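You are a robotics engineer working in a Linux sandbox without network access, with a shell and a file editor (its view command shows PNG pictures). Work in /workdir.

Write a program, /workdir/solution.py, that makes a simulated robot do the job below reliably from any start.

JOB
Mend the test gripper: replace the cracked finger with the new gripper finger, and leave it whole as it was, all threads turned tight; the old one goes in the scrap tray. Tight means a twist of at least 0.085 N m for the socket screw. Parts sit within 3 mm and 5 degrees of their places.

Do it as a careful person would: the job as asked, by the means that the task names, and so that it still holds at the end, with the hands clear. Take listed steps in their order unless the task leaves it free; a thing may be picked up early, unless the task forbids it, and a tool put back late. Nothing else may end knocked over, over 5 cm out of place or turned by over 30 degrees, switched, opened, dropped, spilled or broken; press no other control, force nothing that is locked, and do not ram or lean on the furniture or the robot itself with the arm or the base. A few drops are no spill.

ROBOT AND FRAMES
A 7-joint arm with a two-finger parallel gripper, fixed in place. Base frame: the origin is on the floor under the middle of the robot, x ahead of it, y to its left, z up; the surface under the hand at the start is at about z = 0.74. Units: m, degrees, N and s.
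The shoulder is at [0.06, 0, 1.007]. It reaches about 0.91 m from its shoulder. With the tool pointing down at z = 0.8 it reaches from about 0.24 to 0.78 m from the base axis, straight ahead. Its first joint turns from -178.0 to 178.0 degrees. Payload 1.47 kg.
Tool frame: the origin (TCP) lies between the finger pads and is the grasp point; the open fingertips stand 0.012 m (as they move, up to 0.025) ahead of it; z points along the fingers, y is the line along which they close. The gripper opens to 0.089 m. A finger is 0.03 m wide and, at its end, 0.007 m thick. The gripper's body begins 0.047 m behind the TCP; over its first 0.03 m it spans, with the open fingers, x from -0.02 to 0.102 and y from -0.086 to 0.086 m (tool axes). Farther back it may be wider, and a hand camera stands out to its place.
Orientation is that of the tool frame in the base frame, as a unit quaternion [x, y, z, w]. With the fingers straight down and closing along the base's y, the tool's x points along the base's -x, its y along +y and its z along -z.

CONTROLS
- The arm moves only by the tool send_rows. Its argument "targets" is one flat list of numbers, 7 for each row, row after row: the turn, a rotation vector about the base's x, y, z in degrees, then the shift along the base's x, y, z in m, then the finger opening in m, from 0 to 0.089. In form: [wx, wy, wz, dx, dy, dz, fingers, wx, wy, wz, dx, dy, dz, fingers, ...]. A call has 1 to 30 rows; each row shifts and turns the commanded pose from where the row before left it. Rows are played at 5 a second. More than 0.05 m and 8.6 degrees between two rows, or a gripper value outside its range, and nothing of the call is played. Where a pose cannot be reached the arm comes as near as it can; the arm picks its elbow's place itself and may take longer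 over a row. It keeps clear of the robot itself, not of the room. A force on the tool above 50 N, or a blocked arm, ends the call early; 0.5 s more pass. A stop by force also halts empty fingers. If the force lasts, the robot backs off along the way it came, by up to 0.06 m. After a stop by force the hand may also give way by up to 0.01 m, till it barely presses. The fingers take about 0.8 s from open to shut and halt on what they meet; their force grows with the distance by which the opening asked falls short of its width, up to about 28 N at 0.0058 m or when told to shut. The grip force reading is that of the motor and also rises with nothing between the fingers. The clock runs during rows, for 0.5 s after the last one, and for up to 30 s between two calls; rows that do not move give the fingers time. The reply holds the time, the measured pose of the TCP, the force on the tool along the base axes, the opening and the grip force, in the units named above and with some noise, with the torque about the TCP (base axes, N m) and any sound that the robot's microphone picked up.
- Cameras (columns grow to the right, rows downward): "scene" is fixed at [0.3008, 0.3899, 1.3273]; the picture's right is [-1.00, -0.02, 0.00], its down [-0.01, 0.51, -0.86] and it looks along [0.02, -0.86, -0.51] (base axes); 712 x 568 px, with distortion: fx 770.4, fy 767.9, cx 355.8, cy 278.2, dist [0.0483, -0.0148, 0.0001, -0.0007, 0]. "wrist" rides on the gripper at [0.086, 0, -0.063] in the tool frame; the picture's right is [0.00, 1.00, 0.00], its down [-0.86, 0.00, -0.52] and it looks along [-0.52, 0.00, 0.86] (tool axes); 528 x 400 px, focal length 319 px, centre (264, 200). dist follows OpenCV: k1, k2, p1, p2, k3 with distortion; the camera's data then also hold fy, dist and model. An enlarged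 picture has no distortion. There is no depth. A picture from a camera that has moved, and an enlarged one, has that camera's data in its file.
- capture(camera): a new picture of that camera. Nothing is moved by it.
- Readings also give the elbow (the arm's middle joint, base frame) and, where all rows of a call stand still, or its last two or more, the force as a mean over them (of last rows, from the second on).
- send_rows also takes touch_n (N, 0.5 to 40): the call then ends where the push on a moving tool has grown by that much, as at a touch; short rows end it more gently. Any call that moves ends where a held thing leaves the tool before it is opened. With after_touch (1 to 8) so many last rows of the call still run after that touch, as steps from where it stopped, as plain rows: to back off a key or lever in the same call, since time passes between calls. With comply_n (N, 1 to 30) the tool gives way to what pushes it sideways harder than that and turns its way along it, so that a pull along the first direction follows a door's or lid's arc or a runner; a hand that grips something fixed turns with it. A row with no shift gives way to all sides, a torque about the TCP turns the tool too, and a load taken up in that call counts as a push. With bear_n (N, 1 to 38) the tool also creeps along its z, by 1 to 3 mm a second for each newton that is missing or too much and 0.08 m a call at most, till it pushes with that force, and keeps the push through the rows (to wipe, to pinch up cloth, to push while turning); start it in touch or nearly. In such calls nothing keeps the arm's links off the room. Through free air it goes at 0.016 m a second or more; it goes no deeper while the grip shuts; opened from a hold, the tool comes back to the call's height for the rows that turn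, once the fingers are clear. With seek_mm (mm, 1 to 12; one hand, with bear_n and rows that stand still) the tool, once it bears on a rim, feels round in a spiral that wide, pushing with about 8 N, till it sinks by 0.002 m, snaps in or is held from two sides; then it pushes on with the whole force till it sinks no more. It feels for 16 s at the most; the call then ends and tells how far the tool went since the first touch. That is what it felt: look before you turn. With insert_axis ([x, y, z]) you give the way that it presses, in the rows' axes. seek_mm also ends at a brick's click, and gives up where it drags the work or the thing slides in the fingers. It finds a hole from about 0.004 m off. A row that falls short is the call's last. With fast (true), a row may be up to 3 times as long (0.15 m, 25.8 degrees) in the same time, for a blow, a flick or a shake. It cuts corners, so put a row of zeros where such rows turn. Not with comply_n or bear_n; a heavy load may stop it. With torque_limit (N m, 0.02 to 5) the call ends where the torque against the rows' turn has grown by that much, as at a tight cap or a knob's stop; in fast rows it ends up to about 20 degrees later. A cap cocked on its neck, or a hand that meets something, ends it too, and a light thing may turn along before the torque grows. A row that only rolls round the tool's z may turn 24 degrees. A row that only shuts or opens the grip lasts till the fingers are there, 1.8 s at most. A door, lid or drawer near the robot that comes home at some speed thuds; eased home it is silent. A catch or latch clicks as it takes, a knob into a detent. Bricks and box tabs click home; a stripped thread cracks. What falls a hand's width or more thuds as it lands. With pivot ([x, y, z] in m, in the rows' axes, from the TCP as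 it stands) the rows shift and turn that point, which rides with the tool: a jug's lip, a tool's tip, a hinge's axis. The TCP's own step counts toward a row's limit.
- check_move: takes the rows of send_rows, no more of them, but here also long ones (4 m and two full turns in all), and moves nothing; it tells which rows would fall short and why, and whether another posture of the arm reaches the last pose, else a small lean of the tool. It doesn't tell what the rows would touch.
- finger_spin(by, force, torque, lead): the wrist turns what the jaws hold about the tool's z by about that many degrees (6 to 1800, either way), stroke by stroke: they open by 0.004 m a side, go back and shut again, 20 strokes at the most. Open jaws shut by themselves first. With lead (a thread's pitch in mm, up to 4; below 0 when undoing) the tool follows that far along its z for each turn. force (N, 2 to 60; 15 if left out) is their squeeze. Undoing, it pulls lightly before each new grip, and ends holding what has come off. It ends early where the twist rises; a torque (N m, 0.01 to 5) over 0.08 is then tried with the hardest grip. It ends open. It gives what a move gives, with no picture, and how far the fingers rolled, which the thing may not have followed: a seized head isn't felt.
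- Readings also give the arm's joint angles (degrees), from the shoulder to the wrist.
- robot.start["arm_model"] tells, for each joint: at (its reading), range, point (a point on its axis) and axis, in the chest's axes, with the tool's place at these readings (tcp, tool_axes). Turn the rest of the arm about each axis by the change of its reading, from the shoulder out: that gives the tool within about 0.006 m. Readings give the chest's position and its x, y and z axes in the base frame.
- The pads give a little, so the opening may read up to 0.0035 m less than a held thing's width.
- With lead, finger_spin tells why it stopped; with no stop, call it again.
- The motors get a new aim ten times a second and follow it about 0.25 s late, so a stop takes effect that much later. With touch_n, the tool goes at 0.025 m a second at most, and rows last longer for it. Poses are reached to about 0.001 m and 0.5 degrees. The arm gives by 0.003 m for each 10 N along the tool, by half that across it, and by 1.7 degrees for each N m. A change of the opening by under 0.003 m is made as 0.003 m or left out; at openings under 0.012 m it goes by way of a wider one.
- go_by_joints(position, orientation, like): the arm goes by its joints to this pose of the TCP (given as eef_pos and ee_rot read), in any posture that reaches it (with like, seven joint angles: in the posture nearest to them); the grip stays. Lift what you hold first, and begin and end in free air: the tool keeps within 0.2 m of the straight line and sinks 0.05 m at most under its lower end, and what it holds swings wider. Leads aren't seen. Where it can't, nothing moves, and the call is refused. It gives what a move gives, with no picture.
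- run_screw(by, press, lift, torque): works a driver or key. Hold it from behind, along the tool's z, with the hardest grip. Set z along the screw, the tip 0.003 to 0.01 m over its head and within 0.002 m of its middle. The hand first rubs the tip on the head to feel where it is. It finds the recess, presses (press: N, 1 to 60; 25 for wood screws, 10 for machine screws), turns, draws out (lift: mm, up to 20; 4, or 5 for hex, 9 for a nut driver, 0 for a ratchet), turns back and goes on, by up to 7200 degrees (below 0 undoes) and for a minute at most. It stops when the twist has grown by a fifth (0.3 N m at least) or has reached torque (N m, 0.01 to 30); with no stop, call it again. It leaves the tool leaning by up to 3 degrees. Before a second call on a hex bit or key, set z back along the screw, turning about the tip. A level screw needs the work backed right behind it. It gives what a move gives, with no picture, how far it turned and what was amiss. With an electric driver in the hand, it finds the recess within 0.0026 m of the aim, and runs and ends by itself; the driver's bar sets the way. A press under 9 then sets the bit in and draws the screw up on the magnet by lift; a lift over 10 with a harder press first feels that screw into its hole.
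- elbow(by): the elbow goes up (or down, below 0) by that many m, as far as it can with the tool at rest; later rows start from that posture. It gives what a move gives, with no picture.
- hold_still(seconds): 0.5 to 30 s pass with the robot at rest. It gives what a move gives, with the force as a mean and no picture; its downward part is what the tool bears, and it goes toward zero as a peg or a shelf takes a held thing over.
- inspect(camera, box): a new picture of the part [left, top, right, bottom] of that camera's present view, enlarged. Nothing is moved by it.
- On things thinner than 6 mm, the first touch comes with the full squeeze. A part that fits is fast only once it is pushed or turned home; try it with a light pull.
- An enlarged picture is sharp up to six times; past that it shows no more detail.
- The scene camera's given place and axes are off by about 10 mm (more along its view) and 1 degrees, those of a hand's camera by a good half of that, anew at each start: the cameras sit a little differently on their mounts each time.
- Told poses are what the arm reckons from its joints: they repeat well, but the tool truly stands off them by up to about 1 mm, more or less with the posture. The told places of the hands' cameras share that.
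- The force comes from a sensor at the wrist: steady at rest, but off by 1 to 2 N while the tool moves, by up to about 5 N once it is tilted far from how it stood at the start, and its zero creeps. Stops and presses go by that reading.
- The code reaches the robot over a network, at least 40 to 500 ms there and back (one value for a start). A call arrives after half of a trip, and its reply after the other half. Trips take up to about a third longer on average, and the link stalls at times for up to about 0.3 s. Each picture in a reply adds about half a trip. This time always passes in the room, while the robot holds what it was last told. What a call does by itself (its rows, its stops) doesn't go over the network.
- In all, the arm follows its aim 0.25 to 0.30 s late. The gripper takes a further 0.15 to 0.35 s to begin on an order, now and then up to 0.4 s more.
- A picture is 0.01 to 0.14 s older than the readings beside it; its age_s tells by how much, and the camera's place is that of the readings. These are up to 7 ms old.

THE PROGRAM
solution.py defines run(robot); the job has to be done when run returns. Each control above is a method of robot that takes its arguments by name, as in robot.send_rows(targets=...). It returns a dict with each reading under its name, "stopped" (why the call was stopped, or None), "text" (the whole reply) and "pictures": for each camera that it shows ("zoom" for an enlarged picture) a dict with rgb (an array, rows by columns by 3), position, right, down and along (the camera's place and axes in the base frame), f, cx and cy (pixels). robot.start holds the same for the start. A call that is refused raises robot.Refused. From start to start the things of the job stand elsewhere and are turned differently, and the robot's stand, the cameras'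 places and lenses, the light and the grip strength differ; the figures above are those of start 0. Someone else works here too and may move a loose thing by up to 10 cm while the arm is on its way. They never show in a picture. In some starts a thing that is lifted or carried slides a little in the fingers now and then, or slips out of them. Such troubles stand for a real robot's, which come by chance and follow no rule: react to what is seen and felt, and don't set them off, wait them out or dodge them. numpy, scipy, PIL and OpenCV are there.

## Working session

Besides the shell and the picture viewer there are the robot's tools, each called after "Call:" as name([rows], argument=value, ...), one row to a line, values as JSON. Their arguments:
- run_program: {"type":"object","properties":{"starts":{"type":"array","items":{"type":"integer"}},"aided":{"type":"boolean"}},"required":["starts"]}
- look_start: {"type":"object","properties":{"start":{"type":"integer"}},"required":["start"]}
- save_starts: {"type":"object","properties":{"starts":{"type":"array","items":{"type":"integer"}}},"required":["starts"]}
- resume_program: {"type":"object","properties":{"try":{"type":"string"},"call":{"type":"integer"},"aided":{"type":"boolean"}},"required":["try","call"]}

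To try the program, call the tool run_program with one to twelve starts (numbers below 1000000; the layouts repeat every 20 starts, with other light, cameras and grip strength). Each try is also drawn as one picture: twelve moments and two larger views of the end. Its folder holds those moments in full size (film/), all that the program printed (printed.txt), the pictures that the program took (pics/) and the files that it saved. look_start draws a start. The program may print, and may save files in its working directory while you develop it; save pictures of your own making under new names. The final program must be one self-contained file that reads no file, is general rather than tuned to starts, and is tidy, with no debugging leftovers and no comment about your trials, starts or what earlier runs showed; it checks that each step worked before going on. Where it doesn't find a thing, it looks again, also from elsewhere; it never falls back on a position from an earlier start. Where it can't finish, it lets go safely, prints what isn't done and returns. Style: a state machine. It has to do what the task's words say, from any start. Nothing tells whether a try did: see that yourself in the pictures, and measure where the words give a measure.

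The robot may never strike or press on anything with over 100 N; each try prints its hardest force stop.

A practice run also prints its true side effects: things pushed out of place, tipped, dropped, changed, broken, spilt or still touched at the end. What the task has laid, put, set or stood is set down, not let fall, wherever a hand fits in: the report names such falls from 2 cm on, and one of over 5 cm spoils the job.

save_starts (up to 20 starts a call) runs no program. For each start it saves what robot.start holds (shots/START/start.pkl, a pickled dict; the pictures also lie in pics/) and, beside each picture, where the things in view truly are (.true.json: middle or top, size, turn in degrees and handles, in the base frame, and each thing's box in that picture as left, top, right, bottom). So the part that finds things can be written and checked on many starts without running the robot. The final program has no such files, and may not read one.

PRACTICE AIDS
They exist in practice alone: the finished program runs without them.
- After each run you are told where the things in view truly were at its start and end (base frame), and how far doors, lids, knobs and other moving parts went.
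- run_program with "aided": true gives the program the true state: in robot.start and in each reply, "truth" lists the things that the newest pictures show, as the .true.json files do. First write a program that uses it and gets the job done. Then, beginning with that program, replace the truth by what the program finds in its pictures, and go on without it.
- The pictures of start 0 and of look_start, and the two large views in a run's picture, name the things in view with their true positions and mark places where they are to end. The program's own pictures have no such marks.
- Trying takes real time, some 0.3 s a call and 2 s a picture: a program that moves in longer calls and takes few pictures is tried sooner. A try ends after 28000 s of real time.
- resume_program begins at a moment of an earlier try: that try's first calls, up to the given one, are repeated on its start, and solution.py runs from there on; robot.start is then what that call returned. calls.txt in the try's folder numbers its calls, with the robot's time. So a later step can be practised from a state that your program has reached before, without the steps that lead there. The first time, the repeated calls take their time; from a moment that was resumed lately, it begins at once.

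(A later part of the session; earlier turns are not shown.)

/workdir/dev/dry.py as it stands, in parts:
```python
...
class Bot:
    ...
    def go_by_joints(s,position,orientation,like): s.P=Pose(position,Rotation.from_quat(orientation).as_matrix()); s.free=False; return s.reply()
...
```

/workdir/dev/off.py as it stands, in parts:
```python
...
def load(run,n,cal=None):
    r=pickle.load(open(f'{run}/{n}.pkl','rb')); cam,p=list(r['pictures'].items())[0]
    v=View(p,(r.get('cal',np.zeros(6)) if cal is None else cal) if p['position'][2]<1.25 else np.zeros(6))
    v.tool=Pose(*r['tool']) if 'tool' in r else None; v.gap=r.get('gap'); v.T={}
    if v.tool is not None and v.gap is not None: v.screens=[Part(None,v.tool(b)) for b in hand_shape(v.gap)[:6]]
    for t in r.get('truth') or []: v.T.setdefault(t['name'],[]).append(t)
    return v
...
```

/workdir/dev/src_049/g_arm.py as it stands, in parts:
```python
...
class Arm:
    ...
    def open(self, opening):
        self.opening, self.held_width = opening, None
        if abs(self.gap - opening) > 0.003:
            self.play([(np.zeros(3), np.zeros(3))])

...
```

Call:
run_program(starts=[300,301,302,303,304,305,306,307,308,309,310,311], aided=false)

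```text
start 300: the program ran to its end; ended at 903 s after 474 calls; force stops 0; side effects: none; picture: runs/050_start300/film.png
truly, at the start (base frame, m): gripper finger middle [0.125, -0.36, 0.75], turned -2.0 degrees; socket screw middle [0.3, -0.462, 0.773], turned -135.0 degrees; socket screw middle [0.282, -0.443, 0.773], turned -135.0 degrees; cracked finger middle [0.267, -0.425, 0.778], turned -135.0 degrees; scrap top [0.421, -0.294, 0.744], turned -135.0 degrees; hex key middle [0.206, -0.653, 0.797], turned -123.0 degrees; tool block middle [0.222, -0.632, 0.756], turned -123.0 degrees; scrap tray middle [0.421, -0.294, 0.754], turned -135.0 degrees; leaflet middle [0.551, -0.541, 0.873], turned -131.0 degrees
truly, at the end (base frame, m): gripper finger middle [0.266, -0.424, 0.778], turned -135.0 degrees; socket screw middle [0.3, -0.462, 0.773], turned 77.0 degrees; socket screw middle [0.282, -0.443, 0.773], turned 115.0 degrees; cracked finger middle [0.422, -0.295, 0.754], turned -135.0 degrees; scrap top [0.421, -0.294, 0.744], turned -135.0 degrees; hex key middle [0.206, -0.655, 0.797], turned 56.0 degrees; scrap tray middle [0.421, -0.294, 0.754], turned -135.0 degrees; tool block middle [0.221, -0.633, 0.756], turned -123.0 degrees; leaflet middle [0.551, -0.541, 0.873], turned -131.0 degrees; plug-in relay middle [0.513, -0.152, 0.758], turned -135.0 degrees
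done

start 301: the program ran to its end; ended at 858 s after 438 calls; force stops 0; side effects: none; picture: runs/050_start301/film.png
truly, at the start (base frame, m): gripper finger middle [0.332, 0.534, 0.75], turned -96.0 degrees; socket screw middle [0.214, 0.639, 0.773], turned 0.0 degrees; socket screw middle [0.214, 0.613, 0.773], turned 0.0 degrees; cracked finger middle [0.212, 0.589, 0.778], turned 0.0 degrees; scrap top [0.01, 0.605, 0.744], turned 0.0 degrees; hex key middle [0.36, 0.664, 0.797], turned -7.0 degrees
truly, at the end (base frame, m): gripper finger middle [0.212, 0.589, 0.778], turned 1.0 degrees; socket screw middle [0.214, 0.639, 0.773], turned -121.0 degrees; socket screw middle [0.214, 0.613, 0.773], turned -172.0 degrees; cracked finger middle [0.01, 0.605, 0.754], turned 0.0 degrees; scrap top [0.01, 0.605, 0.744], turned 0.0 degrees; hex key middle [0.359, 0.66, 0.797], turned 172.0 degrees; tool block middle [0.334, 0.666, 0.756], turned -8.0 degrees; scrap tray middle [0.01, 0.605, 0.754], turned 0.0 degrees; leaflet middle [0.268, 0.922, 0.873], turned 12.0 degrees
done

start 302: the program ran to its end; ended at 947 s after 495 calls; force stops 0; side effects: none; picture: runs/050_start302/film.png
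truly, at the start (base frame, m): gripper finger middle [0.43, 0.16, 0.75], turned 113.0 degrees; socket screw middle [0.426, 0.336, 0.773], turned -45.0 degrees; socket screw middle [0.408, 0.317, 0.773], turned -45.0 degrees; cracked finger middle [0.389, 0.302, 0.778], turned -45.0 degrees; scrap top [0.258, 0.456, 0.744], turned -45.0 degrees; motor driver middle [0.039, 0.513, 0.753], turned -45.0 degrees; plug-in relay middle [0.117, 0.548, 0.758], turned -45.0 degrees; motor driver middle [-0.011, 0.562, 0.755], turned -45.0 degrees; plug-in relay middle [0.165, 0.596, 0.758], turned -45.0 degrees; scrap tray middle [0.258, 0.456, 0.754], turned -45.0 degrees; processor card middle [0.229, 0.651, 0.776], turned -45.0 degrees; card stand middle [0.231, 0.653, 0.748], turned -45.0 degrees
truly, at the end (base frame, m): gripper finger middle [0.389, 0.301, 0.778], turned -45.0 degrees; socket screw middle [0.426, 0.336, 0.773], turned -160.0 degrees; socket screw middle [0.408, 0.317, 0.773], turned -101.0 degrees; cracked finger middle [0.259, 0.457, 0.754], turned -45.0 degrees; scrap top [0.258, 0.456, 0.744], turned -45.0 degrees; tool block middle [0.548, 0.235, 0.756], turned -14.0 degrees; scrap tray middle [0.258, 0.456, 0.754], turned -45.0 degrees; leaflet middle [0.618, 0.587, 0.873], turned -44.0 degrees
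done

start 303: the program ran to its end; ended at 894 s after 524 calls; force stops 0; side effects: none; picture: runs/050_start303/film.png
truly, at the start (base frame, m): gripper finger middle [0.458, 0.197, 0.75], turned 26.0 degrees; socket screw middle [0.497, 0.407, 0.773], turned -45.0 degrees; socket screw middle [0.479, 0.388, 0.773], turned -45.0 degrees; cracked finger middle [0.46, 0.373, 0.778], turned -45.0 degrees; scrap top [0.329, 0.527, 0.744], turned -45.0 degrees
truly, at the end (base frame, m): gripper finger middle [0.46, 0.373, 0.778], turned -45.0 degrees; socket screw middle [0.497, 0.407, 0.773], turned -152.0 degrees; socket screw middle [0.479, 0.388, 0.773], turned 120.0 degrees; cracked finger middle [0.329, 0.529, 0.754], turned -45.0 degrees; scrap top [0.329, 0.527, 0.744], turned -45.0 degrees; hex key middle [0.65, 0.275, 0.797], turned -35.0 degrees; tool block middle [0.628, 0.29, 0.756], turned -34.0 degrees; scrap tray middle [0.329, 0.527, 0.754], turned -45.0 degrees; leaflet middle [0.61, 0.662, 0.873], turned -42.0 degrees; plug-in relay middle [0.187, 0.619, 0.758], turned -45.0 degrees
find_gripper: a pose was out of reach
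find_gripper: a pose was out of reach
find_gripper: a pose was out of reach
fit_new: it slipped out of the fingers
done

start 304: the program ran to its end; ended at 852 s after 497 calls; force stops 0; side effects: none; picture: runs/050_start304/film.png
truly, at the start (base frame, m): gripper finger middle [0.171, -0.567, 0.75], turned 162.0 degrees; socket screw middle [0.336, -0.497, 0.773], turned -135.0 degrees; socket screw middle [0.317, -0.479, 0.773], turned -135.0 degrees; cracked finger middle [0.302, -0.46, 0.778], turned -135.0 degrees; scrap top [0.456, -0.329, 0.744], turned -135.0 degrees; scrap tray middle [0.456, -0.329, 0.754], turned -135.0 degrees
truly, at the end (base frame, m): gripper finger middle [0.302, -0.46, 0.778], turned -135.0 degrees; socket screw middle [0.336, -0.497, 0.773], turned 150.0 degrees; socket screw middle [0.317, -0.479, 0.773], turned 122.0 degrees; cracked finger middle [0.458, -0.329, 0.754], turned -135.0 degrees; scrap top [0.456, -0.329, 0.744], turned -135.0 degrees; hex key middle [0.317, -0.706, 0.797], turned 47.0 degrees; scrap tray middle [0.456, -0.329, 0.754], turned -135.0 degrees; tool block middle [0.333, -0.689, 0.756], turned -136.0 degrees
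take_key: it slipped out of the fingers
undo: the key did not go into the rear screw
done

start 305: the program ran to its end; ended at 875 s after 543 calls; force stops 0; side effects: none; picture: runs/050_start305/film.png
truly, at the start (base frame, m): gripper finger middle [0.475, 0.235, 0.75], turned -126.0 degrees; socket screw middle [0.426, 0.407, 0.773], turned -45.0 degrees; socket screw middle [0.408, 0.388, 0.773], turned -45.0 degrees; cracked finger middle [0.389, 0.373, 0.778], turned -45.0 degrees; scrap top [0.258, 0.527, 0.744], turned -45.0 degrees; hex key middle [0.536, 0.279, 0.797], turned -41.0 degrees; scrap tray middle [0.258, 0.527, 0.754], turned -45.0 degrees; tool block middle [0.517, 0.297, 0.756], turned -41.0 degrees; plug-in relay middle [0.117, 0.619, 0.758], turned -45.0 degrees
truly, at the end (base frame, m): gripper finger middle [0.389, 0.372, 0.778], turned -44.0 degrees; socket screw middle [0.426, 0.407, 0.773], turned -138.0 degrees; socket screw middle [0.408, 0.388, 0.773], turned 148.0 degrees; cracked finger middle [0.26, 0.527, 0.754], turned -45.0 degrees; scrap top [0.258, 0.527, 0.744], turned -45.0 degrees; hex key middle [0.535, 0.279, 0.797], turned 137.0 degrees; tool block middle [0.517, 0.296, 0.756], turned -42.0 degrees; scrap tray middle [0.258, 0.527, 0.754], turned -45.0 degrees; leaflet middle [0.646, 0.539, 0.873], turned -43.0 degrees
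done

start 306: the program ran to its end; ended at 861 s after 524 calls; force stops 0; side effects: none; picture: runs/050_start306/film.png
truly, at the start (base frame, m): gripper finger middle [0.474, 0.246, 0.75], turned -57.0 degrees; socket screw middle [0.462, 0.442, 0.773], turned -45.0 degrees; socket screw middle [0.443, 0.424, 0.773], turned -45.0 degrees; cracked finger middle [0.425, 0.408, 0.778], turned -45.0 degrees; scrap top [0.293, 0.562, 0.744], turned -45.0 degrees
truly, at the end (base frame, m): gripper finger middle [0.425, 0.408, 0.778], turned -44.0 degrees; socket screw middle [0.462, 0.442, 0.773], turned -152.0 degrees; socket screw middle [0.443, 0.424, 0.773], turned 137.0 degrees; cracked finger middle [0.295, 0.564, 0.754], turned -45.0 degrees; scrap top [0.293, 0.562, 0.744], turned -45.0 degrees; hex key middle [0.579, 0.341, 0.797], turned 132.0 degrees; tool block middle [0.561, 0.358, 0.756], turned -48.0 degrees; scrap tray middle [0.293, 0.562, 0.754], turned -45.0 degrees; leaflet middle [0.616, 0.619, 0.873], turned -46.0 degrees
tighten: the key did not go into the front screw
done

start 307: the program ran to its end; ended at 874 s after 460 calls; force stops 0; side effects: none; picture: runs/050_start307/film.png
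truly, at the start (base frame, m): gripper finger middle [0.118, -0.479, 0.75], turned -153.0 degrees; socket screw middle [0.3, -0.462, 0.773], turned -135.0 degrees; socket screw middle [0.282, -0.443, 0.773], turned -135.0 degrees; cracked finger middle [0.267, -0.425, 0.778], turned -135.0 degrees; scrap top [0.421, -0.294, 0.744], turned -135.0 degrees; hex key middle [0.224, -0.644, 0.797], turned -117.0 degrees; tool block middle [0.238, -0.622, 0.756], turned -117.0 degrees; scrap tray middle [0.421, -0.294, 0.754], turned -135.0 degrees; leaflet middle [0.575, -0.56, 0.873], turned -143.0 degrees
truly, at the end (base frame, m): gripper finger middle [0.266, -0.424, 0.778], turned -135.0 degrees; socket screw middle [0.3, -0.462, 0.773], turned 110.0 degrees; socket screw middle [0.282, -0.443, 0.773], turned 72.0 degrees; cracked finger middle [0.423, -0.293, 0.754], turned -135.0 degrees; scrap top [0.421, -0.294, 0.744], turned -135.0 degrees; hex key middle [0.226, -0.645, 0.797], turned 63.0 degrees; scrap tray middle [0.421, -0.294, 0.754], turned -135.0 degrees; tool block middle [0.238, -0.622, 0.756], turned -117.0 degrees; leaflet middle [0.575, -0.56, 0.873], turned -143.0 degrees
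done

start 308: the program ran to its end; ended at 1038 s after 526 calls; force stops 0; side effects: none; picture: runs/050_start308/film.png
truly, at the start (base frame, m): gripper finger middle [0.373, -0.229, 0.75], turned -35.0 degrees; socket screw middle [0.489, -0.064, 0.773], turned -90.0 degrees; socket screw middle [0.463, -0.064, 0.773], turned -90.0 degrees; cracked finger middle [0.439, -0.061, 0.778], turned -90.0 degrees; scrap top [0.455, 0.14, 0.744], turned -90.0 degrees; scrap tray middle [0.455, 0.14, 0.754], turned -90.0 degrees; plug-in relay middle [0.42, 0.305, 0.758], turned -90.0 degrees; plug-in relay middle [0.488, 0.305, 0.758], turned -90.0 degrees; motor driver middle [0.34, 0.335, 0.753], turned -90.0 degrees; processor card middle [0.572, 0.298, 0.776], turned -90.0 degrees
truly, at the end (base frame, m): gripper finger middle [0.439, -0.062, 0.778], turned -89.0 degrees; socket screw middle [0.489, -0.064, 0.773], turned 170.0 degrees; socket screw middle [0.463, -0.064, 0.773], turned 153.0 degrees; cracked finger middle [0.457, 0.141, 0.754], turned -90.0 degrees; scrap top [0.455, 0.14, 0.744], turned -90.0 degrees; hex key middle [0.499, -0.257, 0.797], turned 78.0 degrees; tool block middle [0.504, -0.232, 0.756], turned -101.0 degrees; scrap tray middle [0.455, 0.14, 0.754], turned -90.0 degrees; leaflet middle [0.779, -0.094, 0.873], turned -89.0 degrees
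finish: the front screw is not down on its seat
done

start 309: the program ran to its end; ended at 793 s after 491 calls; force stops 0; side effects: none; picture: runs/050_start309/film.png
truly, at the start (base frame, m): gripper finger middle [0.575, 0.046, 0.75], turned -171.0 degrees; socket screw middle [0.568, 0.265, 0.773], turned -45.0 degrees; socket screw middle [0.549, 0.247, 0.773], turned -45.0 degrees; cracked finger middle [0.531, 0.232, 0.778], turned -45.0 degrees; scrap top [0.4, 0.385, 0.744], turned -45.0 degrees
truly, at the end (base frame, m): gripper finger middle [0.53, 0.231, 0.778], turned -45.0 degrees; socket screw middle [0.568, 0.265, 0.773], turned 168.0 degrees; socket screw middle [0.549, 0.247, 0.773], turned -75.0 degrees; cracked finger middle [0.402, 0.385, 0.754], turned -45.0 degrees; scrap top [0.4, 0.385, 0.744], turned -45.0 degrees; hex key middle [0.728, 0.179, 0.797], turned 145.0 degrees; tool block middle [0.706, 0.194, 0.756], turned -35.0 degrees; scrap tray middle [0.4, 0.385, 0.754], turned -45.0 degrees; leaflet middle [0.788, 0.391, 0.873], turned -59.0 degrees
stow_key: the key did not go into its block
done

start 310: the program ran to its end; ended at 3891 s after 1956 calls; force stops 0; side effects: none; picture: runs/050_start310/film.png
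truly, at the start (base frame, m): gripper finger middle [0.094, -0.467, 0.75], turned 85.0 degrees; socket screw middle [0.23, -0.462, 0.773], turned -135.0 degrees; socket screw middle [0.211, -0.443, 0.773], turned -135.0 degrees; cracked finger middle [0.196, -0.425, 0.778], turned -135.0 degrees; scrap top [0.35, -0.294, 0.744], turned -135.0 degrees; hex key middle [0.151, -0.605, 0.797], turned -138.0 degrees; tool block middle [0.171, -0.589, 0.756], turned -138.0 degrees; scrap tray middle [0.35, -0.294, 0.754], turned -135.0 degrees; leaflet middle [0.347, -0.665, 0.873], turned -146.0 degrees
truly, at the end (base frame, m): gripper finger middle [0.093, -0.466, 0.75], turned 85.0 degrees; socket screw middle [0.229, -0.462, 0.778], turned -81.0 degrees; socket screw middle [0.069, -0.462, 0.75], turned 146.0 degrees; cracked finger middle [0.196, -0.425, 0.778], turned -135.0 degrees; scrap top [0.35, -0.294, 0.744], turned -135.0 degrees; hex key middle [0.152, -0.605, 0.797], turned -138.0 degrees; tool block middle [0.171, -0.588, 0.756], turned -138.0 degrees; scrap tray middle [0.35, -0.294, 0.754], turned -135.0 degrees; leaflet middle [0.347, -0.665, 0.873], turned -146.0 degrees
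not done: the cracked finger is not in the scrap tray
not done: the new finger is not fitted
not done: the front screw is not tight in the new finger
not done: the rear screw is not tight in the new finger

start 311: the program ran to its end; ended at 42 s after 44 calls; force stops 0; side effects: none; picture: runs/050_start311/film.png
truly, at the start (base frame, m): socket screw middle [0.406, -0.497, 0.773], turned -135.0 degrees; socket screw middle [0.388, -0.479, 0.773], turned -135.0 degrees; cracked finger middle [0.373, -0.46, 0.778], turned -135.0 degrees; scrap top [0.527, -0.329, 0.744], turned -135.0 degrees; motor driver middle [0.583, -0.11, 0.753], turned -135.0 degrees; motor driver middle [0.633, -0.06, 0.755], turned -135.0 degrees; plug-in relay middle [0.619, -0.188, 0.758], turned -135.0 degrees; motor driver middle [0.682, -0.011, 0.753], turned -135.0 degrees; plug-in relay middle [0.667, -0.236, 0.758], turned -135.0 degrees; motor driver middle [0.732, 0.039, 0.755], turned -135.0 degrees; scrap tray middle [0.527, -0.329, 0.754], turned -135.0 degrees; processor card middle [0.722, -0.3, 0.776], turned -135.0 degrees; motor driver middle [0.781, 0.088, 0.755], turned -135.0 degrees
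truly, at the end (base frame, m): gripper finger middle [0.167, -0.515, 0.75], turned -1.0 degrees; socket screw middle [0.406, -0.497, 0.773], turned -135.0 degrees; socket screw middle [0.388, -0.479, 0.773], turned -135.0 degrees; cracked finger middle [0.373, -0.46, 0.778], turned -135.0 degrees; scrap top [0.527, -0.329, 0.744], turned -135.0 degrees; scrap tray middle [0.527, -0.329, 0.754], turned -135.0 degrees; hex key middle [0.327, -0.646, 0.797], turned -125.0 degrees; tool block middle [0.344, -0.626, 0.756], turned -125.0 degrees; plug-in relay middle [0.619, -0.188, 0.758], turned -135.0 degrees; plug-in relay middle [0.667, -0.236, 0.758], turned -135.0 degrees
find_gripper: a pose was out of reach
find_gripper: a pose was out of reach
find_gripper: a pose was out of reach
find_gripper: a pose was out of reach
find_gripper: a pose was out of reach
find_gripper: a pose was out of reach
find_gripper: a pose was out of reach
find_gripper: a pose was out of reach
find_gripper: a pose was out of reach
find_gripper: a pose was out of reach
find_gripper: a pose was out of reach
find_gripper: a pose was out of reach
find_gripper: a pose was out of reach
clear_hand: a pose was out of reach
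not done: the cracked finger is not in the scrap tray
not done: the new finger is not fitted
not done: the front screw is not tight in the new finger
not done: the rear screw is not tight in the new finger
```

```bash
cd /workdir; ls runs/050_start311 runs/050_start311/pics; head -c 3000 runs/050_start311/calls.txt; echo; head -c 1800 runs/050_start303/calls.txt
```

```text
runs/050_start311:
calls.txt
film
film.png
pics
printed.txt
solution.py

runs/050_start311/pics:
000_scene.json
000_scene.png
000_wrist.json
000_wrist.png
001_scene.json
001_scene.png
009_scene.json
009_scene.png
012_scene.json
012_scene.png
015_scene.json
015_scene.png
018_scene.json
018_scene.png
021_scene.json
021_scene.png
024_scene.json
024_scene.png
027_scene.json
027_scene.png
030_scene.json
030_scene.png
033_scene.json
033_scene.png
036_scene.json
036_scene.png
039_scene.json
039_scene.png
042_scene.json
042_scene.png
1 0.2 s capture
2 1.9 s elbow
3 3.7 s send_rows
4 4.8 s elbow
5 6.6 s send_rows
6 7.7 s elbow
7 9.3 s send_rows
8 9.6 s capture
9 11.0 s elbow
10 11.9 s send_rows
11 12.2 s capture
12 13.6 s elbow
13 14.6 s send_rows
14 14.9 s capture
15 16.3 s elbow
16 17.3 s send_rows
17 17.5 s capture
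18 18.9 s elbow
19 19.8 s send_rows
20 20.1 s capture
21 21.4 s elbow
22 22.4 s send_rows
23 22.6 s capture
24 24.0 s elbow
25 25.0 s send_rows
26 25.2 s capture
27 26.6 s elbow
28 27.6 s send_rows
29 27.9 s capture
30 29.2 s elbow
31 30.2 s send_rows
32 30.4 s capture
33 31.8 s elbow
34 32.8 s send_rows
35 33.0 s capture
36 34.4 s elbow
37 35.4 s send_rows
38 35.6 s capture
39 37.0 s elbow
40 37.9 s send_rows
41 38.2 s capture
42 39.6 s elbow
43 40.5 s send_rows
44 41.7 s send_rows

1 0.1 s capture
2 2.1 s elbow
3 3.8 s send_rows
4 4.8 s elbow
5 6.5 s send_rows
6 7.5 s elbow
7 9.2 s send_rows
8 10.2 s elbow
9 11.9 s send_rows
10 12.1 s capture
11 13.3 s elbow
12 15.0 s send_rows
13 16.0 s elbow
14 18.2 s send_rows
15 19.1 s elbow
16 20.4 s send_rows
17 20.6 s capture
18 22.0 s elbow
19 24.2 s send_rows
20 25.2 s elbow
21 27.1 s send_rows
22 28.1 s elbow
23 29.7 s send_rows
24 30.7 s elbow
25 32.4 s send_rows
26 32.7 s capture
27 34.0 s elbow
28 35.7 s send_rows
29 36.7 s elbow
30 38.4 s send_rows
31 39.5 s elbow
32 41.1 s send_rows
33 42.1 s elbow
34 43.8 s send_rows
35 48.8 s go_by_joints
36 50.3 s send_rows
37 50.4 s capture
38 54.1 s send_rows
39 54.2 s capture
40 56.0 s send_rows
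41 56.1 s capture
42 58.5 s send_rows
43 58.6 s capture
44 62.6 s send_rows
45 62.8 s capture
46 65.0 s send_rows
47 65.1 s capture
48 68.7 s send_rows
49 68.8 s capture
50 72.4 s send_rows
51 72.5 s capture
52 74.8 s send_rows
53 75.0 s capture
54 78.8 s send_rows
55 79.0 s capture
56 81.9 s send_rows
57 82.1 s capture
58 87.1 s send_rows
59 88.3 s elbow
60 88.5 s inspect
61 94.0 s send_rows
62 95.4 s elbow
63 96.7 s send_rows
64 96.9 s inspect
65 101.1 s send_rows
66 101.2 s inspect
67 101.5 s capture
68 103.5 s send_rows
69 104.8 s send_rows
70 105.9 s send_rows
71 106.8 s send_rows
72 108.5 s send_rows
73 110.0 s send_rows
74 111.5 s send_rows
75 114.2 s send_rows
76 114.4 s capture
77 114.6 s inspect
78 116.4 s send_rows
79 119.2 s send_rows
80 120.7 s send_rows
81 121.0 s inspect
82 122.0 s send_rows
83 123.5 s send_rows
84 126.2 s send_rows
85 127.5 s send_rows
86 129.8 s send_rows
87 130.9 s send_rows
88 131.0 s capture
89 132.2 s send_rows
90 134.3 s send_rows
91 137.2 s send_rows
92 139.5 s send_rows
93 140.4 s send_rows
94 144.1 s send_rows
95 144.2 s captur
```

View /workdir/runs/050_start311/film.png

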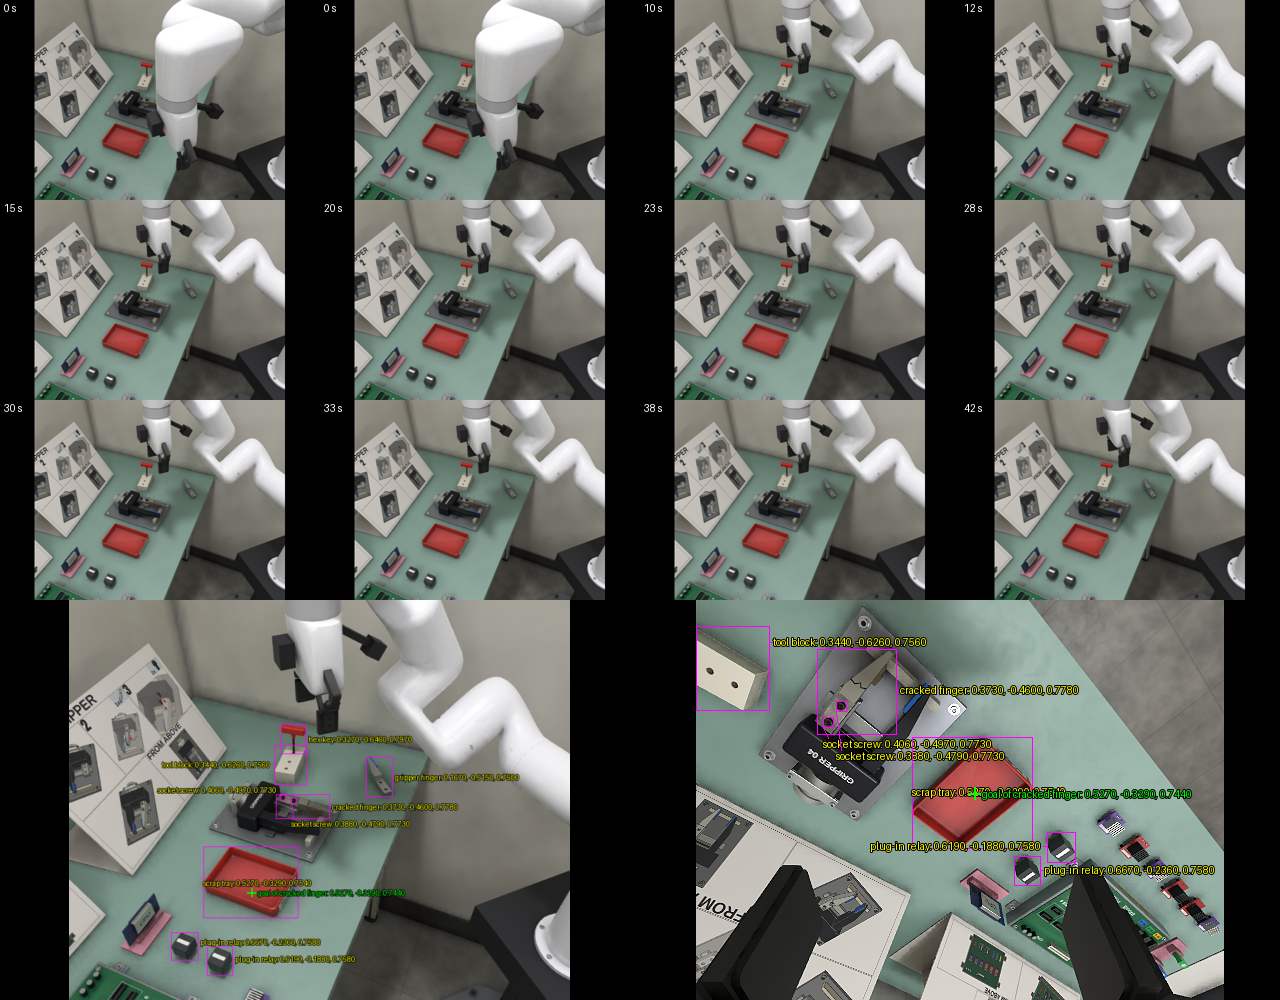

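View /workdir/runs/050_start310/film.png

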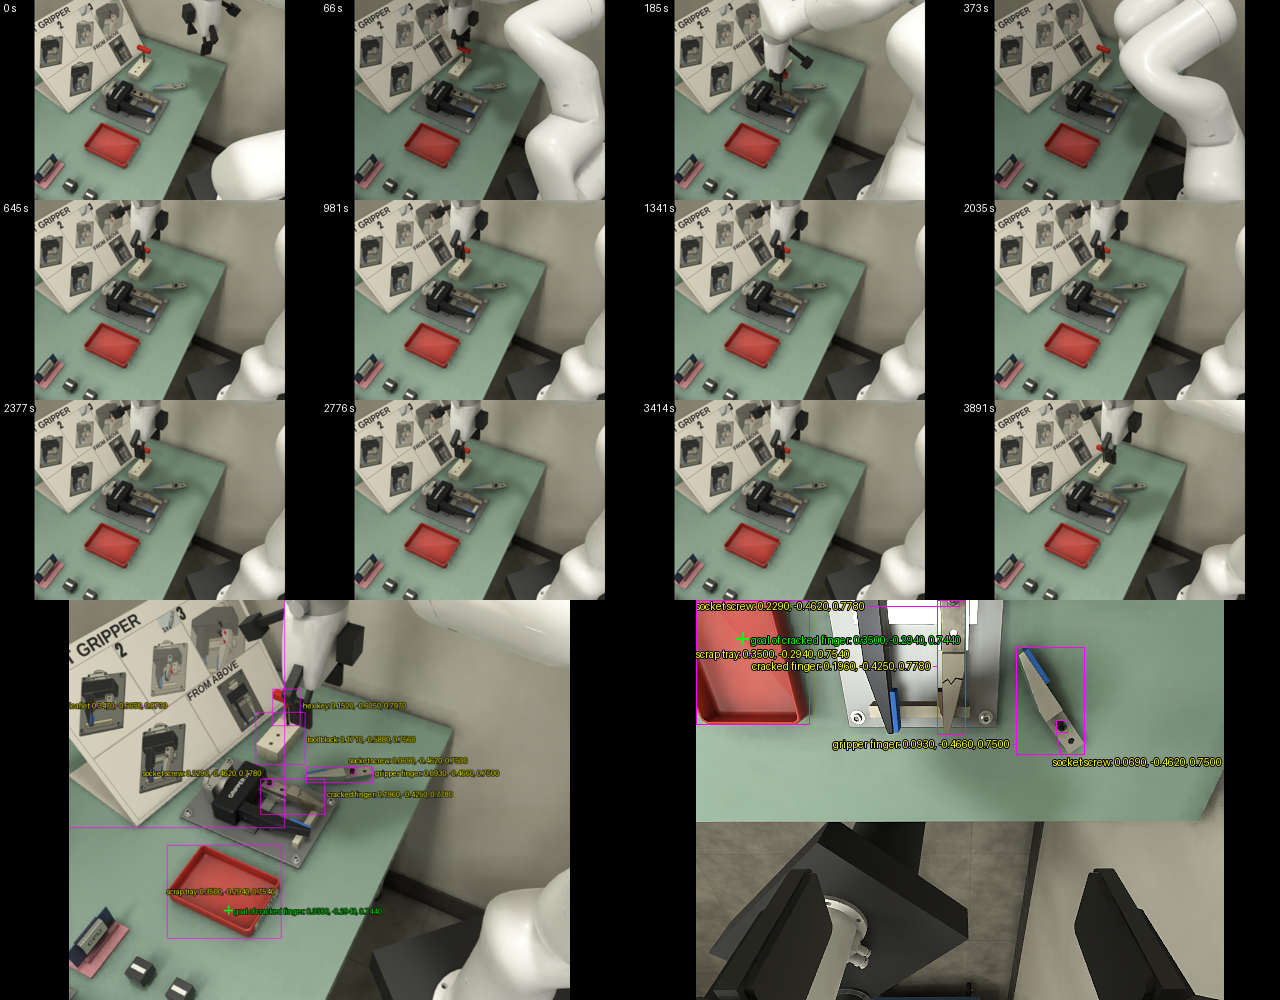

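```bash
cd /workdir; sed -n 205,275p runs/050_start310/calls.txt | tr '\n' ';'; echo; awk '{print $4}' runs/050_start310/calls.txt | sort | uniq -c; ls runs/050_start310/pics | tail -4; cat runs/050_start310/pics/$(ls runs/050_start310/pics | grep json | tail -1) | head -c 900; ls shots | head -50 | tr '\n' ' '
```

```text
205 369.5 s send_rows;206 370.5 s send_rows;207 373.3 s send_rows;208 373.5 s inspect;209 375.0 s send_rows;210 376.4 s send_rows;211 378.3 s send_rows;212 380.9 s send_rows;213 382.1 s elbow;214 383.8 s send_rows;215 384.9 s elbow;216 386.7 s send_rows;217 388.4 s elbow;218 390.1 s send_rows;219 391.9 s send_rows;220 395.7 s go_by_joints;221 396.7 s send_rows;222 398.4 s send_rows;223 400.2 s send_rows;224 402.0 s send_rows;225 403.8 s send_rows;226 408.1 s go_by_joints;227 409.1 s send_rows;228 410.9 s send_rows;229 412.7 s send_rows;230 414.4 s send_rows;231 416.2 s send_rows;232 420.6 s go_by_joints;233 421.6 s send_rows;234 423.4 s send_rows;235 425.1 s send_rows;236 427.0 s send_rows;237 428.8 s send_rows;238 433.1 s go_by_joints;239 434.1 s send_rows;240 435.8 s send_rows;241 437.6 s send_rows;242 439.4 s send_rows;243 441.1 s send_rows;244 445.5 s go_by_joints;245 446.4 s send_rows;246 448.2 s send_rows;247 450.0 s send_rows;248 451.7 s send_rows;249 453.4 s send_rows;250 457.8 s go_by_joints;251 458.8 s send_rows;252 460.6 s send_rows;253 462.4 s send_rows;254 464.1 s send_rows;255 465.9 s send_rows;256 470.2 s go_by_joints;257 471.2 s send_rows;258 473.2 s send_rows;259 474.9 s send_rows;260 476.7 s send_rows;261 478.5 s send_rows;262 482.8 s go_by_joints;263 483.7 s send_rows;264 485.5 s send_rows;265 487.2 s send_rows;266 489.0 s send_rows;267 490.7 s send_rows;268 495.0 s go_by_joints;269 496.1 s send_rows;270 497.8 s send_rows;271 499.6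 s send_rows;272 501.4 s send_rows;273 503.3 s send_rows;274 507.6 s go_by_joints;275 508.8 s send_rows;
     33 capture
      6 elbow
    291 go_by_joints
     18 inspect
   1608 send_rows
242_zoom.json
242_zoom.png
247_zoom.json
247_zoom.png
{"position": [-0.0197, -0.4545, 0.839], "right": [0.0914, 0.9958, -0.0005], "down": [0.8529, -0.078, 0.5161], "along": [0.514, -0.0476, -0.8565], "f": 520.7, "cx": 271.3, "cy": 73.5, "age_s": 0.045}0 1 10 11 12 13 14 15 16 17 18 19 2 3 4 5 6 7 8 9 
```

Call:
save_starts(starts=[303,310,311])

```text
shots/303: start.pkl, pics/000_scene.true.json, pics/000_wrist.true.json
shots/310: start.pkl, pics/000_scene.true.json, pics/000_wrist.true.json
shots/311: start.pkl, pics/000_scene.true.json, pics/000_wrist.true.json
```

```bash
cd /workdir; cp solution.py dev/sol_050.py; python3 - <<'E'
import pickle,numpy as np
for s in list(range(20))+[303,310,311]:
    d=pickle.load(open(f'shots/{s}/start.pkl','rb'))
    print(s,d['eef_pos'],d['joint angles'],d['elbow'])
print(d['arm_model'])
E
cat > solution.py <<'E'
def run(robot):
    s=robot.start
    print(s['text'])
E
```

```text
0 [0.3083, -0.3177, 1.0865] [-50.3, -14.5, -1.4, 112.5, -0.4, 82.0, 128.3] [0.0441, 0.017, 1.3041]
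1 [0.1775, 0.355, 1.0405] [72.5, -20.4, -0.7, 125.2, -0.2, 75.2, -108.1] [0.0449, -0.051, 1.2999]
2 [0.4143, 0.2062, 1.0336] [65.4, -15.8, -31.1, 119.8, -8.4, 74.0, -142.4] [0.0691, -0.0448, 1.301]
3 [0.373, 0.3816, 1.0992] [50.0, 3.5, 0.7, 91.1, 0.0, 85.5, -129.3] [0.105, 0.054, 1.296]
4 [0.4371, -0.202, 1.0096] [-46.7, -10.1, 17.3, 120.2, 3.1, 69.2, 149.2] [0.0701, 0.0119, 1.304]
5 [0.4581, 0.1922, 1.0417] [42.1, -7.5, -15.3, 112.6, -2.1, 74.6, -152.5] [0.0782, -0.002, 1.304]
6 [0.0115, 0.5122, 1.0445] [94.9, 6.9, 0.5, 95.9, -0.1, 77.2, -84.6] [0.0519, 0.0869, 1.2922]
7 [0.2069, -0.387, 1.0732] [-68.6, -12.6, -0.5, 112.8, -0.1, 79.8, 110.8] [0.0549, 0.0121, 1.3039]
8 [0.3609, -0.0857, 1.0972] [-105.7, -66.0, 42.9, 119.9, 42.2, 112.1, 113.8] [0.162, 0.233, 1.1609]
9 [0.2173, 0.3425, 1.0826] [65.1, -19.7, 0.2, 117.8, 0.1, 81.9, -114.7] [0.039, -0.0449, 1.301]
10 [0.4359, -0.1557, 1.0189] [-42.0, -14.4, 17.6, 122.7, 4.5, 71.0, 153.6] [0.052, 0.0278, 1.303]
11 [0.327, -0.3926, 1.1053] [-55.4, -0.1, -0.4, 94.3, 0.0, 85.9, 124.2] [0.0889, -0.0429, 1.3]
12 [0.1319, 0.4104, 1.1039] [79.9, -11.6, 0.1, 106.9, 0.0, 84.7, -100.0] [0.0589, -0.007, 1.3051]
13 [0.3556, 0.3882, 1.0823] [50.0, 1.9, 2.8, 95.8, -0.1, 82.3, -127.1] [0.098, 0.049, 1.2981]
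14 [0.3009, -0.3211, 1.0258] [-52.6, -14.9, -0.4, 122.7, -0.3, 72.2, 126.8] [0.045, 0.019, 1.3039]
15 [0.278, 0.2352, 1.0016] [46.4, -30.8, 0.7, 139.6, 0.3, 71.0, -133.2] [-0.0132, -0.0749, 1.2861]
16 [0.4261, 0.1798, 1.0707] [79.2, -20.6, -44.2, 113.9, -14.4, 81.4, -140.9] [0.083, -0.0729, 1.2948]
17 [0.4173, 0.0209, 1.0881] [78.8, -46.0, -48.7, 117.5, -33.0, 95.5, -143.3] [0.062, -0.1911, 1.235]
18 [0.4591, -0.2614, 1.0488] [-32.8, -0.5, -0.5, 104.1, 0.0, 76.4, 146.7] [0.1019, -0.0269, 1.3]
19 [0.2073, 0.3327, 1.0999] [66.6, -21.8, -0.4, 116.7, -0.2, 85.1, -113.7] [0.036, -0.055, 1.299]
303 [0.3916, -0.0144, 1.1101] [-91.0, -59.9, 45.2, 115.3, 40.5, 109.5, 131.9] [0.101, 0.2338, 1.186]
310 [0.0343, -0.4079, 1.0057] [-93.9, -13.0, 0.3, 124.2, 0.1, 68.8, 86.3] [0.061, 0.0147, 1.3042]
311 [0.462, -0.0565, 1.0344] [77.2, -45.2, -61.8, 117.6, -38.7, 88.3, -154.1] [0.0629, -0.1959, 1.231]
{'at': [77.2, -45.23, -61.77, 117.65, -38.72, 88.32, -154.14], 'range': [[-175.0, 175.0], [-116.0, 118.0], [-175.0, 175.0], [-3.0, 181.0], [-175.0, 175.0], [-95.0, 178.0], [-175.0, 175.0]], 'point': [[0.06, 0.0, 0.0], [0.06, 0.0, 0.0], [0.0139, -0.2029, 0.2063], [0.0629, -0.196, 0.224], [0.3937, -0.0896, 0.2744], [0.3937, -0.0896, 0.2744], [0.4621, -0.0564, 0.1774]], 'axis': [[0.0, 0.0, 1.0], [-0.9752, 0.2215, 0.0], [-0.1573, -0.6923, 0.7042], [-0.3238, 0.7098, 0.6255], [0.8994, 0.4361, -0.0293], [-0.4362, 0.8998, 0.0004], [-0.0001, 0.0003, -1.0]], 'slides': [False, False, False, False, False, False, False], 'tcp': [0.4621, -0.0563, 0.0276], 'tool_axes': [[-1.0, 0.0, 0.0001], [0.0, 1.0, 0.0003], [-0.0001, 0.0003, -1.0]]}
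```

Call:
resume_program(try="050_start311", call=7)

```text
start 311: the program ran to its end; ended at 9 s after 0 calls; force stops 0; side effects: none; picture: runs/052_start311/film.png
truly, at the start (base frame, m): socket screw middle [0.406, -0.497, 0.773], turned -135.0 degrees; socket screw middle [0.388, -0.479, 0.773], turned -135.0 degrees; cracked finger middle [0.373, -0.46, 0.778], turned -135.0 degrees; scrap top [0.527, -0.329, 0.744], turned -135.0 degrees; motor driver middle [0.583, -0.11, 0.753], turned -135.0 degrees; motor driver middle [0.633, -0.06, 0.755], turned -135.0 degrees; plug-in relay middle [0.619, -0.188, 0.758], turned -135.0 degrees; motor driver middle [0.682, -0.011, 0.753], turned -135.0 degrees; plug-in relay middle [0.667, -0.236, 0.758], turned -135.0 degrees; motor driver middle [0.732, 0.039, 0.755], turned -135.0 degrees; scrap tray middle [0.527, -0.329, 0.754], turned -135.0 degrees; processor card middle [0.722, -0.3, 0.776], turned -135.0 degrees; motor driver middle [0.781, 0.088, 0.755], turned -135.0 degrees
truly, at the end (base frame, m): gripper finger middle [0.167, -0.515, 0.75], turned -1.0 degrees; socket screw middle [0.406, -0.497, 0.773], turned -135.0 degrees; socket screw middle [0.388, -0.479, 0.773], turned -135.0 degrees; cracked finger middle [0.373, -0.46, 0.778], turned -135.0 degrees; scrap top [0.527, -0.329, 0.744], turned -135.0 degrees; scrap tray middle [0.527, -0.329, 0.754], turned -135.0 degrees; hex key middle [0.327, -0.646, 0.797], turned -125.0 degrees; plug-in relay middle [0.619, -0.188, 0.758], turned -135.0 degrees; tool block middle [0.344, -0.626, 0.756], turned -125.0 degrees; plug-in relay middle [0.667, -0.236, 0.758], turned -135.0 degrees; motor driver middle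 [0.583, -0.11, 0.753], turned -135.0 degrees; processor card middle [0.722, -0.3, 0.776], turned -135.0 degrees
t: 9.3
eef_pos: [0.3871, -0.3477, 1.0657]
ee_rot: [0.0, 1.0, 0.004, 0.004]
ft_force: [0.3, 0.2, 0.4]
wrist_torque: [-0.02, 0.03, -0.02]
finger_gap: 0.0889
grip_force: 0.0
joint angles: [92.2, -92.7, -36.2, 93.3, -89.3, 143.4, -175.3]
elbow: [0.102, -0.2931, 1.0361]
out of reach, approached as far as the arm can: row 4 (row 4: joint 7 at its end (1 is at the shoulder); short by 0.006 m and 0.0 degrees)
joints allow a turn about the tool's z of: [350.0, 0.0]
chest position: [0.0001, 0.0003, 1.0071]
chest axes: [[1.0, -0.0001, -0.0001], [0.0001, 1.0, -0.0001], [0.0001, 0.0001, 1.0]]
```

Call:
resume_program(try="050_start310", call=220)

```text
start 310: the program ran to its end; ended at 396 s after 0 calls; force stops 0; side effects: none; picture: runs/053_start310/film.png
truly, at the start (base frame, m): gripper finger middle [0.094, -0.467, 0.75], turned 85.0 degrees; socket screw middle [0.23, -0.462, 0.773], turned -135.0 degrees; socket screw middle [0.211, -0.443, 0.773], turned -135.0 degrees; cracked finger middle [0.196, -0.425, 0.778], turned -135.0 degrees; scrap top [0.35, -0.294, 0.744], turned -135.0 degrees; hex key middle [0.151, -0.605, 0.797], turned -138.0 degrees; tool block middle [0.171, -0.589, 0.756], turned -138.0 degrees; scrap tray middle [0.35, -0.294, 0.754], turned -135.0 degrees; leaflet middle [0.347, -0.665, 0.873], turned -146.0 degrees
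truly, at the end (base frame, m): gripper finger middle [0.093, -0.466, 0.75], turned 85.0 degrees; socket screw middle [0.229, -0.462, 0.778], turned -81.0 degrees; socket screw middle [0.069, -0.462, 0.75], turned 146.0 degrees; cracked finger middle [0.196, -0.425, 0.778], turned -135.0 degrees; scrap top [0.35, -0.294, 0.744], turned -135.0 degrees; hex key middle [0.152, -0.605, 0.797], turned -138.0 degrees; tool block middle [0.171, -0.588, 0.756], turned -138.0 degrees; leaflet middle [0.347, -0.665, 0.873], turned -146.0 degrees; scrap tray middle [0.35, -0.294, 0.754], turned -135.0 degrees
t: 395.7
eef_pos: [0.1781, -0.4529, 0.9902]
ee_rot: [0.925, -0.379, 0.0, 0.0]
ft_force: [0.1, -0.1, -0.3]
wrist_torque: [0.03, 0.02, -0.01]
finger_gap: 0.0885
grip_force: 0.0
joint angles: [100.1, 1.1, -175.5, 114.4, 0.1, 66.7, -30.9]
elbow: [0.0721, -0.0451, 1.301]
chest position: [-0.0001, -0.0001, 1.007]
chest axes: [[1.0, 0.0, 0.0], [0.0, 1.0, 0.0], [0.0, 0.0, 1.0]]
```

```bash
cd /workdir; cat > solution.py <<'E'
import numpy as np
def run(robot):
    s=robot.start
    p,q=s['eef_pos'],s['ee_rot']
    def go(p,like):
        try:
            r=robot.go_by_joints(position=list(p),orientation=list(q),like=like)
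            odd=[x for x in r['text'].split('\n') if not x.startswith(('t:','eef_pos','ee_rot','ft_force','mean force','wrist_torque','finger_gap','grip_force','joint angles','elbow','joints allow','chest'))]
            print(like,'->',r['t'],r['joint angles'],r['elbow'],odd)
        except robot.Refused as e: print(like,'refused',e)
    go(p,[-75,0,0,105,0,75,-30])
    go(p,[-75,-1,0,114,0,67,-31])
    go(p,[45,0,-120,114,0,67,-31])
    go(p,[-15,0,-60,114,0,67,-31])
    go(p,[-75,0,0,114,0,67,-31])
    go([0.16,-0.39,0.99],[-75,-14,0,125,0,67,-31])
    go([0.2,-0.53,0.99],[-75,14,0,100,0,67,-31])
    go(p,[-75,0,0,105,0,75,-30])
E
```

```text
(no output)
```

Call:
resume_program(try="050_start310", call=220)

```text
start 310: the program ran to its end; ended at 415 s after 8 calls; force stops 0; side effects: none; picture: runs/054_start310/film.png
truly, at the start (base frame, m): gripper finger middle [0.094, -0.467, 0.75], turned 85.0 degrees; socket screw middle [0.23, -0.462, 0.773], turned -135.0 degrees; socket screw middle [0.211, -0.443, 0.773], turned -135.0 degrees; cracked finger middle [0.196, -0.425, 0.778], turned -135.0 degrees; scrap top [0.35, -0.294, 0.744], turned -135.0 degrees; hex key middle [0.151, -0.605, 0.797], turned -138.0 degrees; tool block middle [0.171, -0.589, 0.756], turned -138.0 degrees; scrap tray middle [0.35, -0.294, 0.754], turned -135.0 degrees; leaflet middle [0.347, -0.665, 0.873], turned -146.0 degrees
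truly, at the end (base frame, m): gripper finger middle [0.093, -0.466, 0.75], turned 85.0 degrees; socket screw middle [0.229, -0.462, 0.778], turned -81.0 degrees; socket screw middle [0.069, -0.462, 0.75], turned 146.0 degrees; cracked finger middle [0.196, -0.425, 0.778], turned -135.0 degrees; scrap top [0.35, -0.294, 0.744], turned -135.0 degrees; hex key middle [0.152, -0.605, 0.797], turned -138.0 degrees; tool block middle [0.171, -0.588, 0.756], turned -138.0 degrees; leaflet middle [0.347, -0.665, 0.873], turned -146.0 degrees; scrap tray middle [0.35, -0.294, 0.754], turned -135.0 degrees
[-75, 0, 0, 105, 0, 75, -30] -> 400.1 [99.2, 1.0, -174.6, 114.3, 0.1, 66.8, -30.9] [0.0719, -0.046, 1.3007] []
[-75, -1, 0, 114, 0, 67, -31] -> 404.5 [98.2, 1.2, -173.7, 114.4, 0.2, 66.7, -30.9] [0.0721, -0.045, 1.3009] []
[45, 0, -120, 114, 0, 67, -31] -> 406.6 [41.4, 2.7, -117.7, 114.5, 2.6, 66.7, -32.8] [0.083, -0.0419, 1.3011] []
[-15, 0, -60, 114, 0, 67, -31] -> 408.7 [-15.7, -1.8, -59.0, 114.0, -1.7, 67.0, -29.3] [0.065, -0.0478, 1.3011] []
[-75, 0, 0, 114, 0, 67, -31] -> 410.8 [-71.3, -1.0, -4.1, 114.1, -0.1, 67.0, -30.5] [0.0718, -0.0459, 1.3011] []
[-75, -14, 0, 125, 0, 67, -31] -> 412.1 [-75.3, -13.7, -0.3, 127.5, -0.1, 66.2, -30.8] [0.055, 0.0181, 1.304] []
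[-75, 14, 0, 100, 0, 67, -31] -> 413.7 [-73.6, 14.8, -1.8, 94.5, 0.5, 71.0, -30.8] [0.094, -0.1209, 1.2771] []
[-75, 0, 0, 105, 0, 75, -30] -> 415.0 [-72.8, -1.1, -2.6, 114.4, -0.1, 66.8, -30.5] [0.0721, -0.0449, 1.3011] []
```

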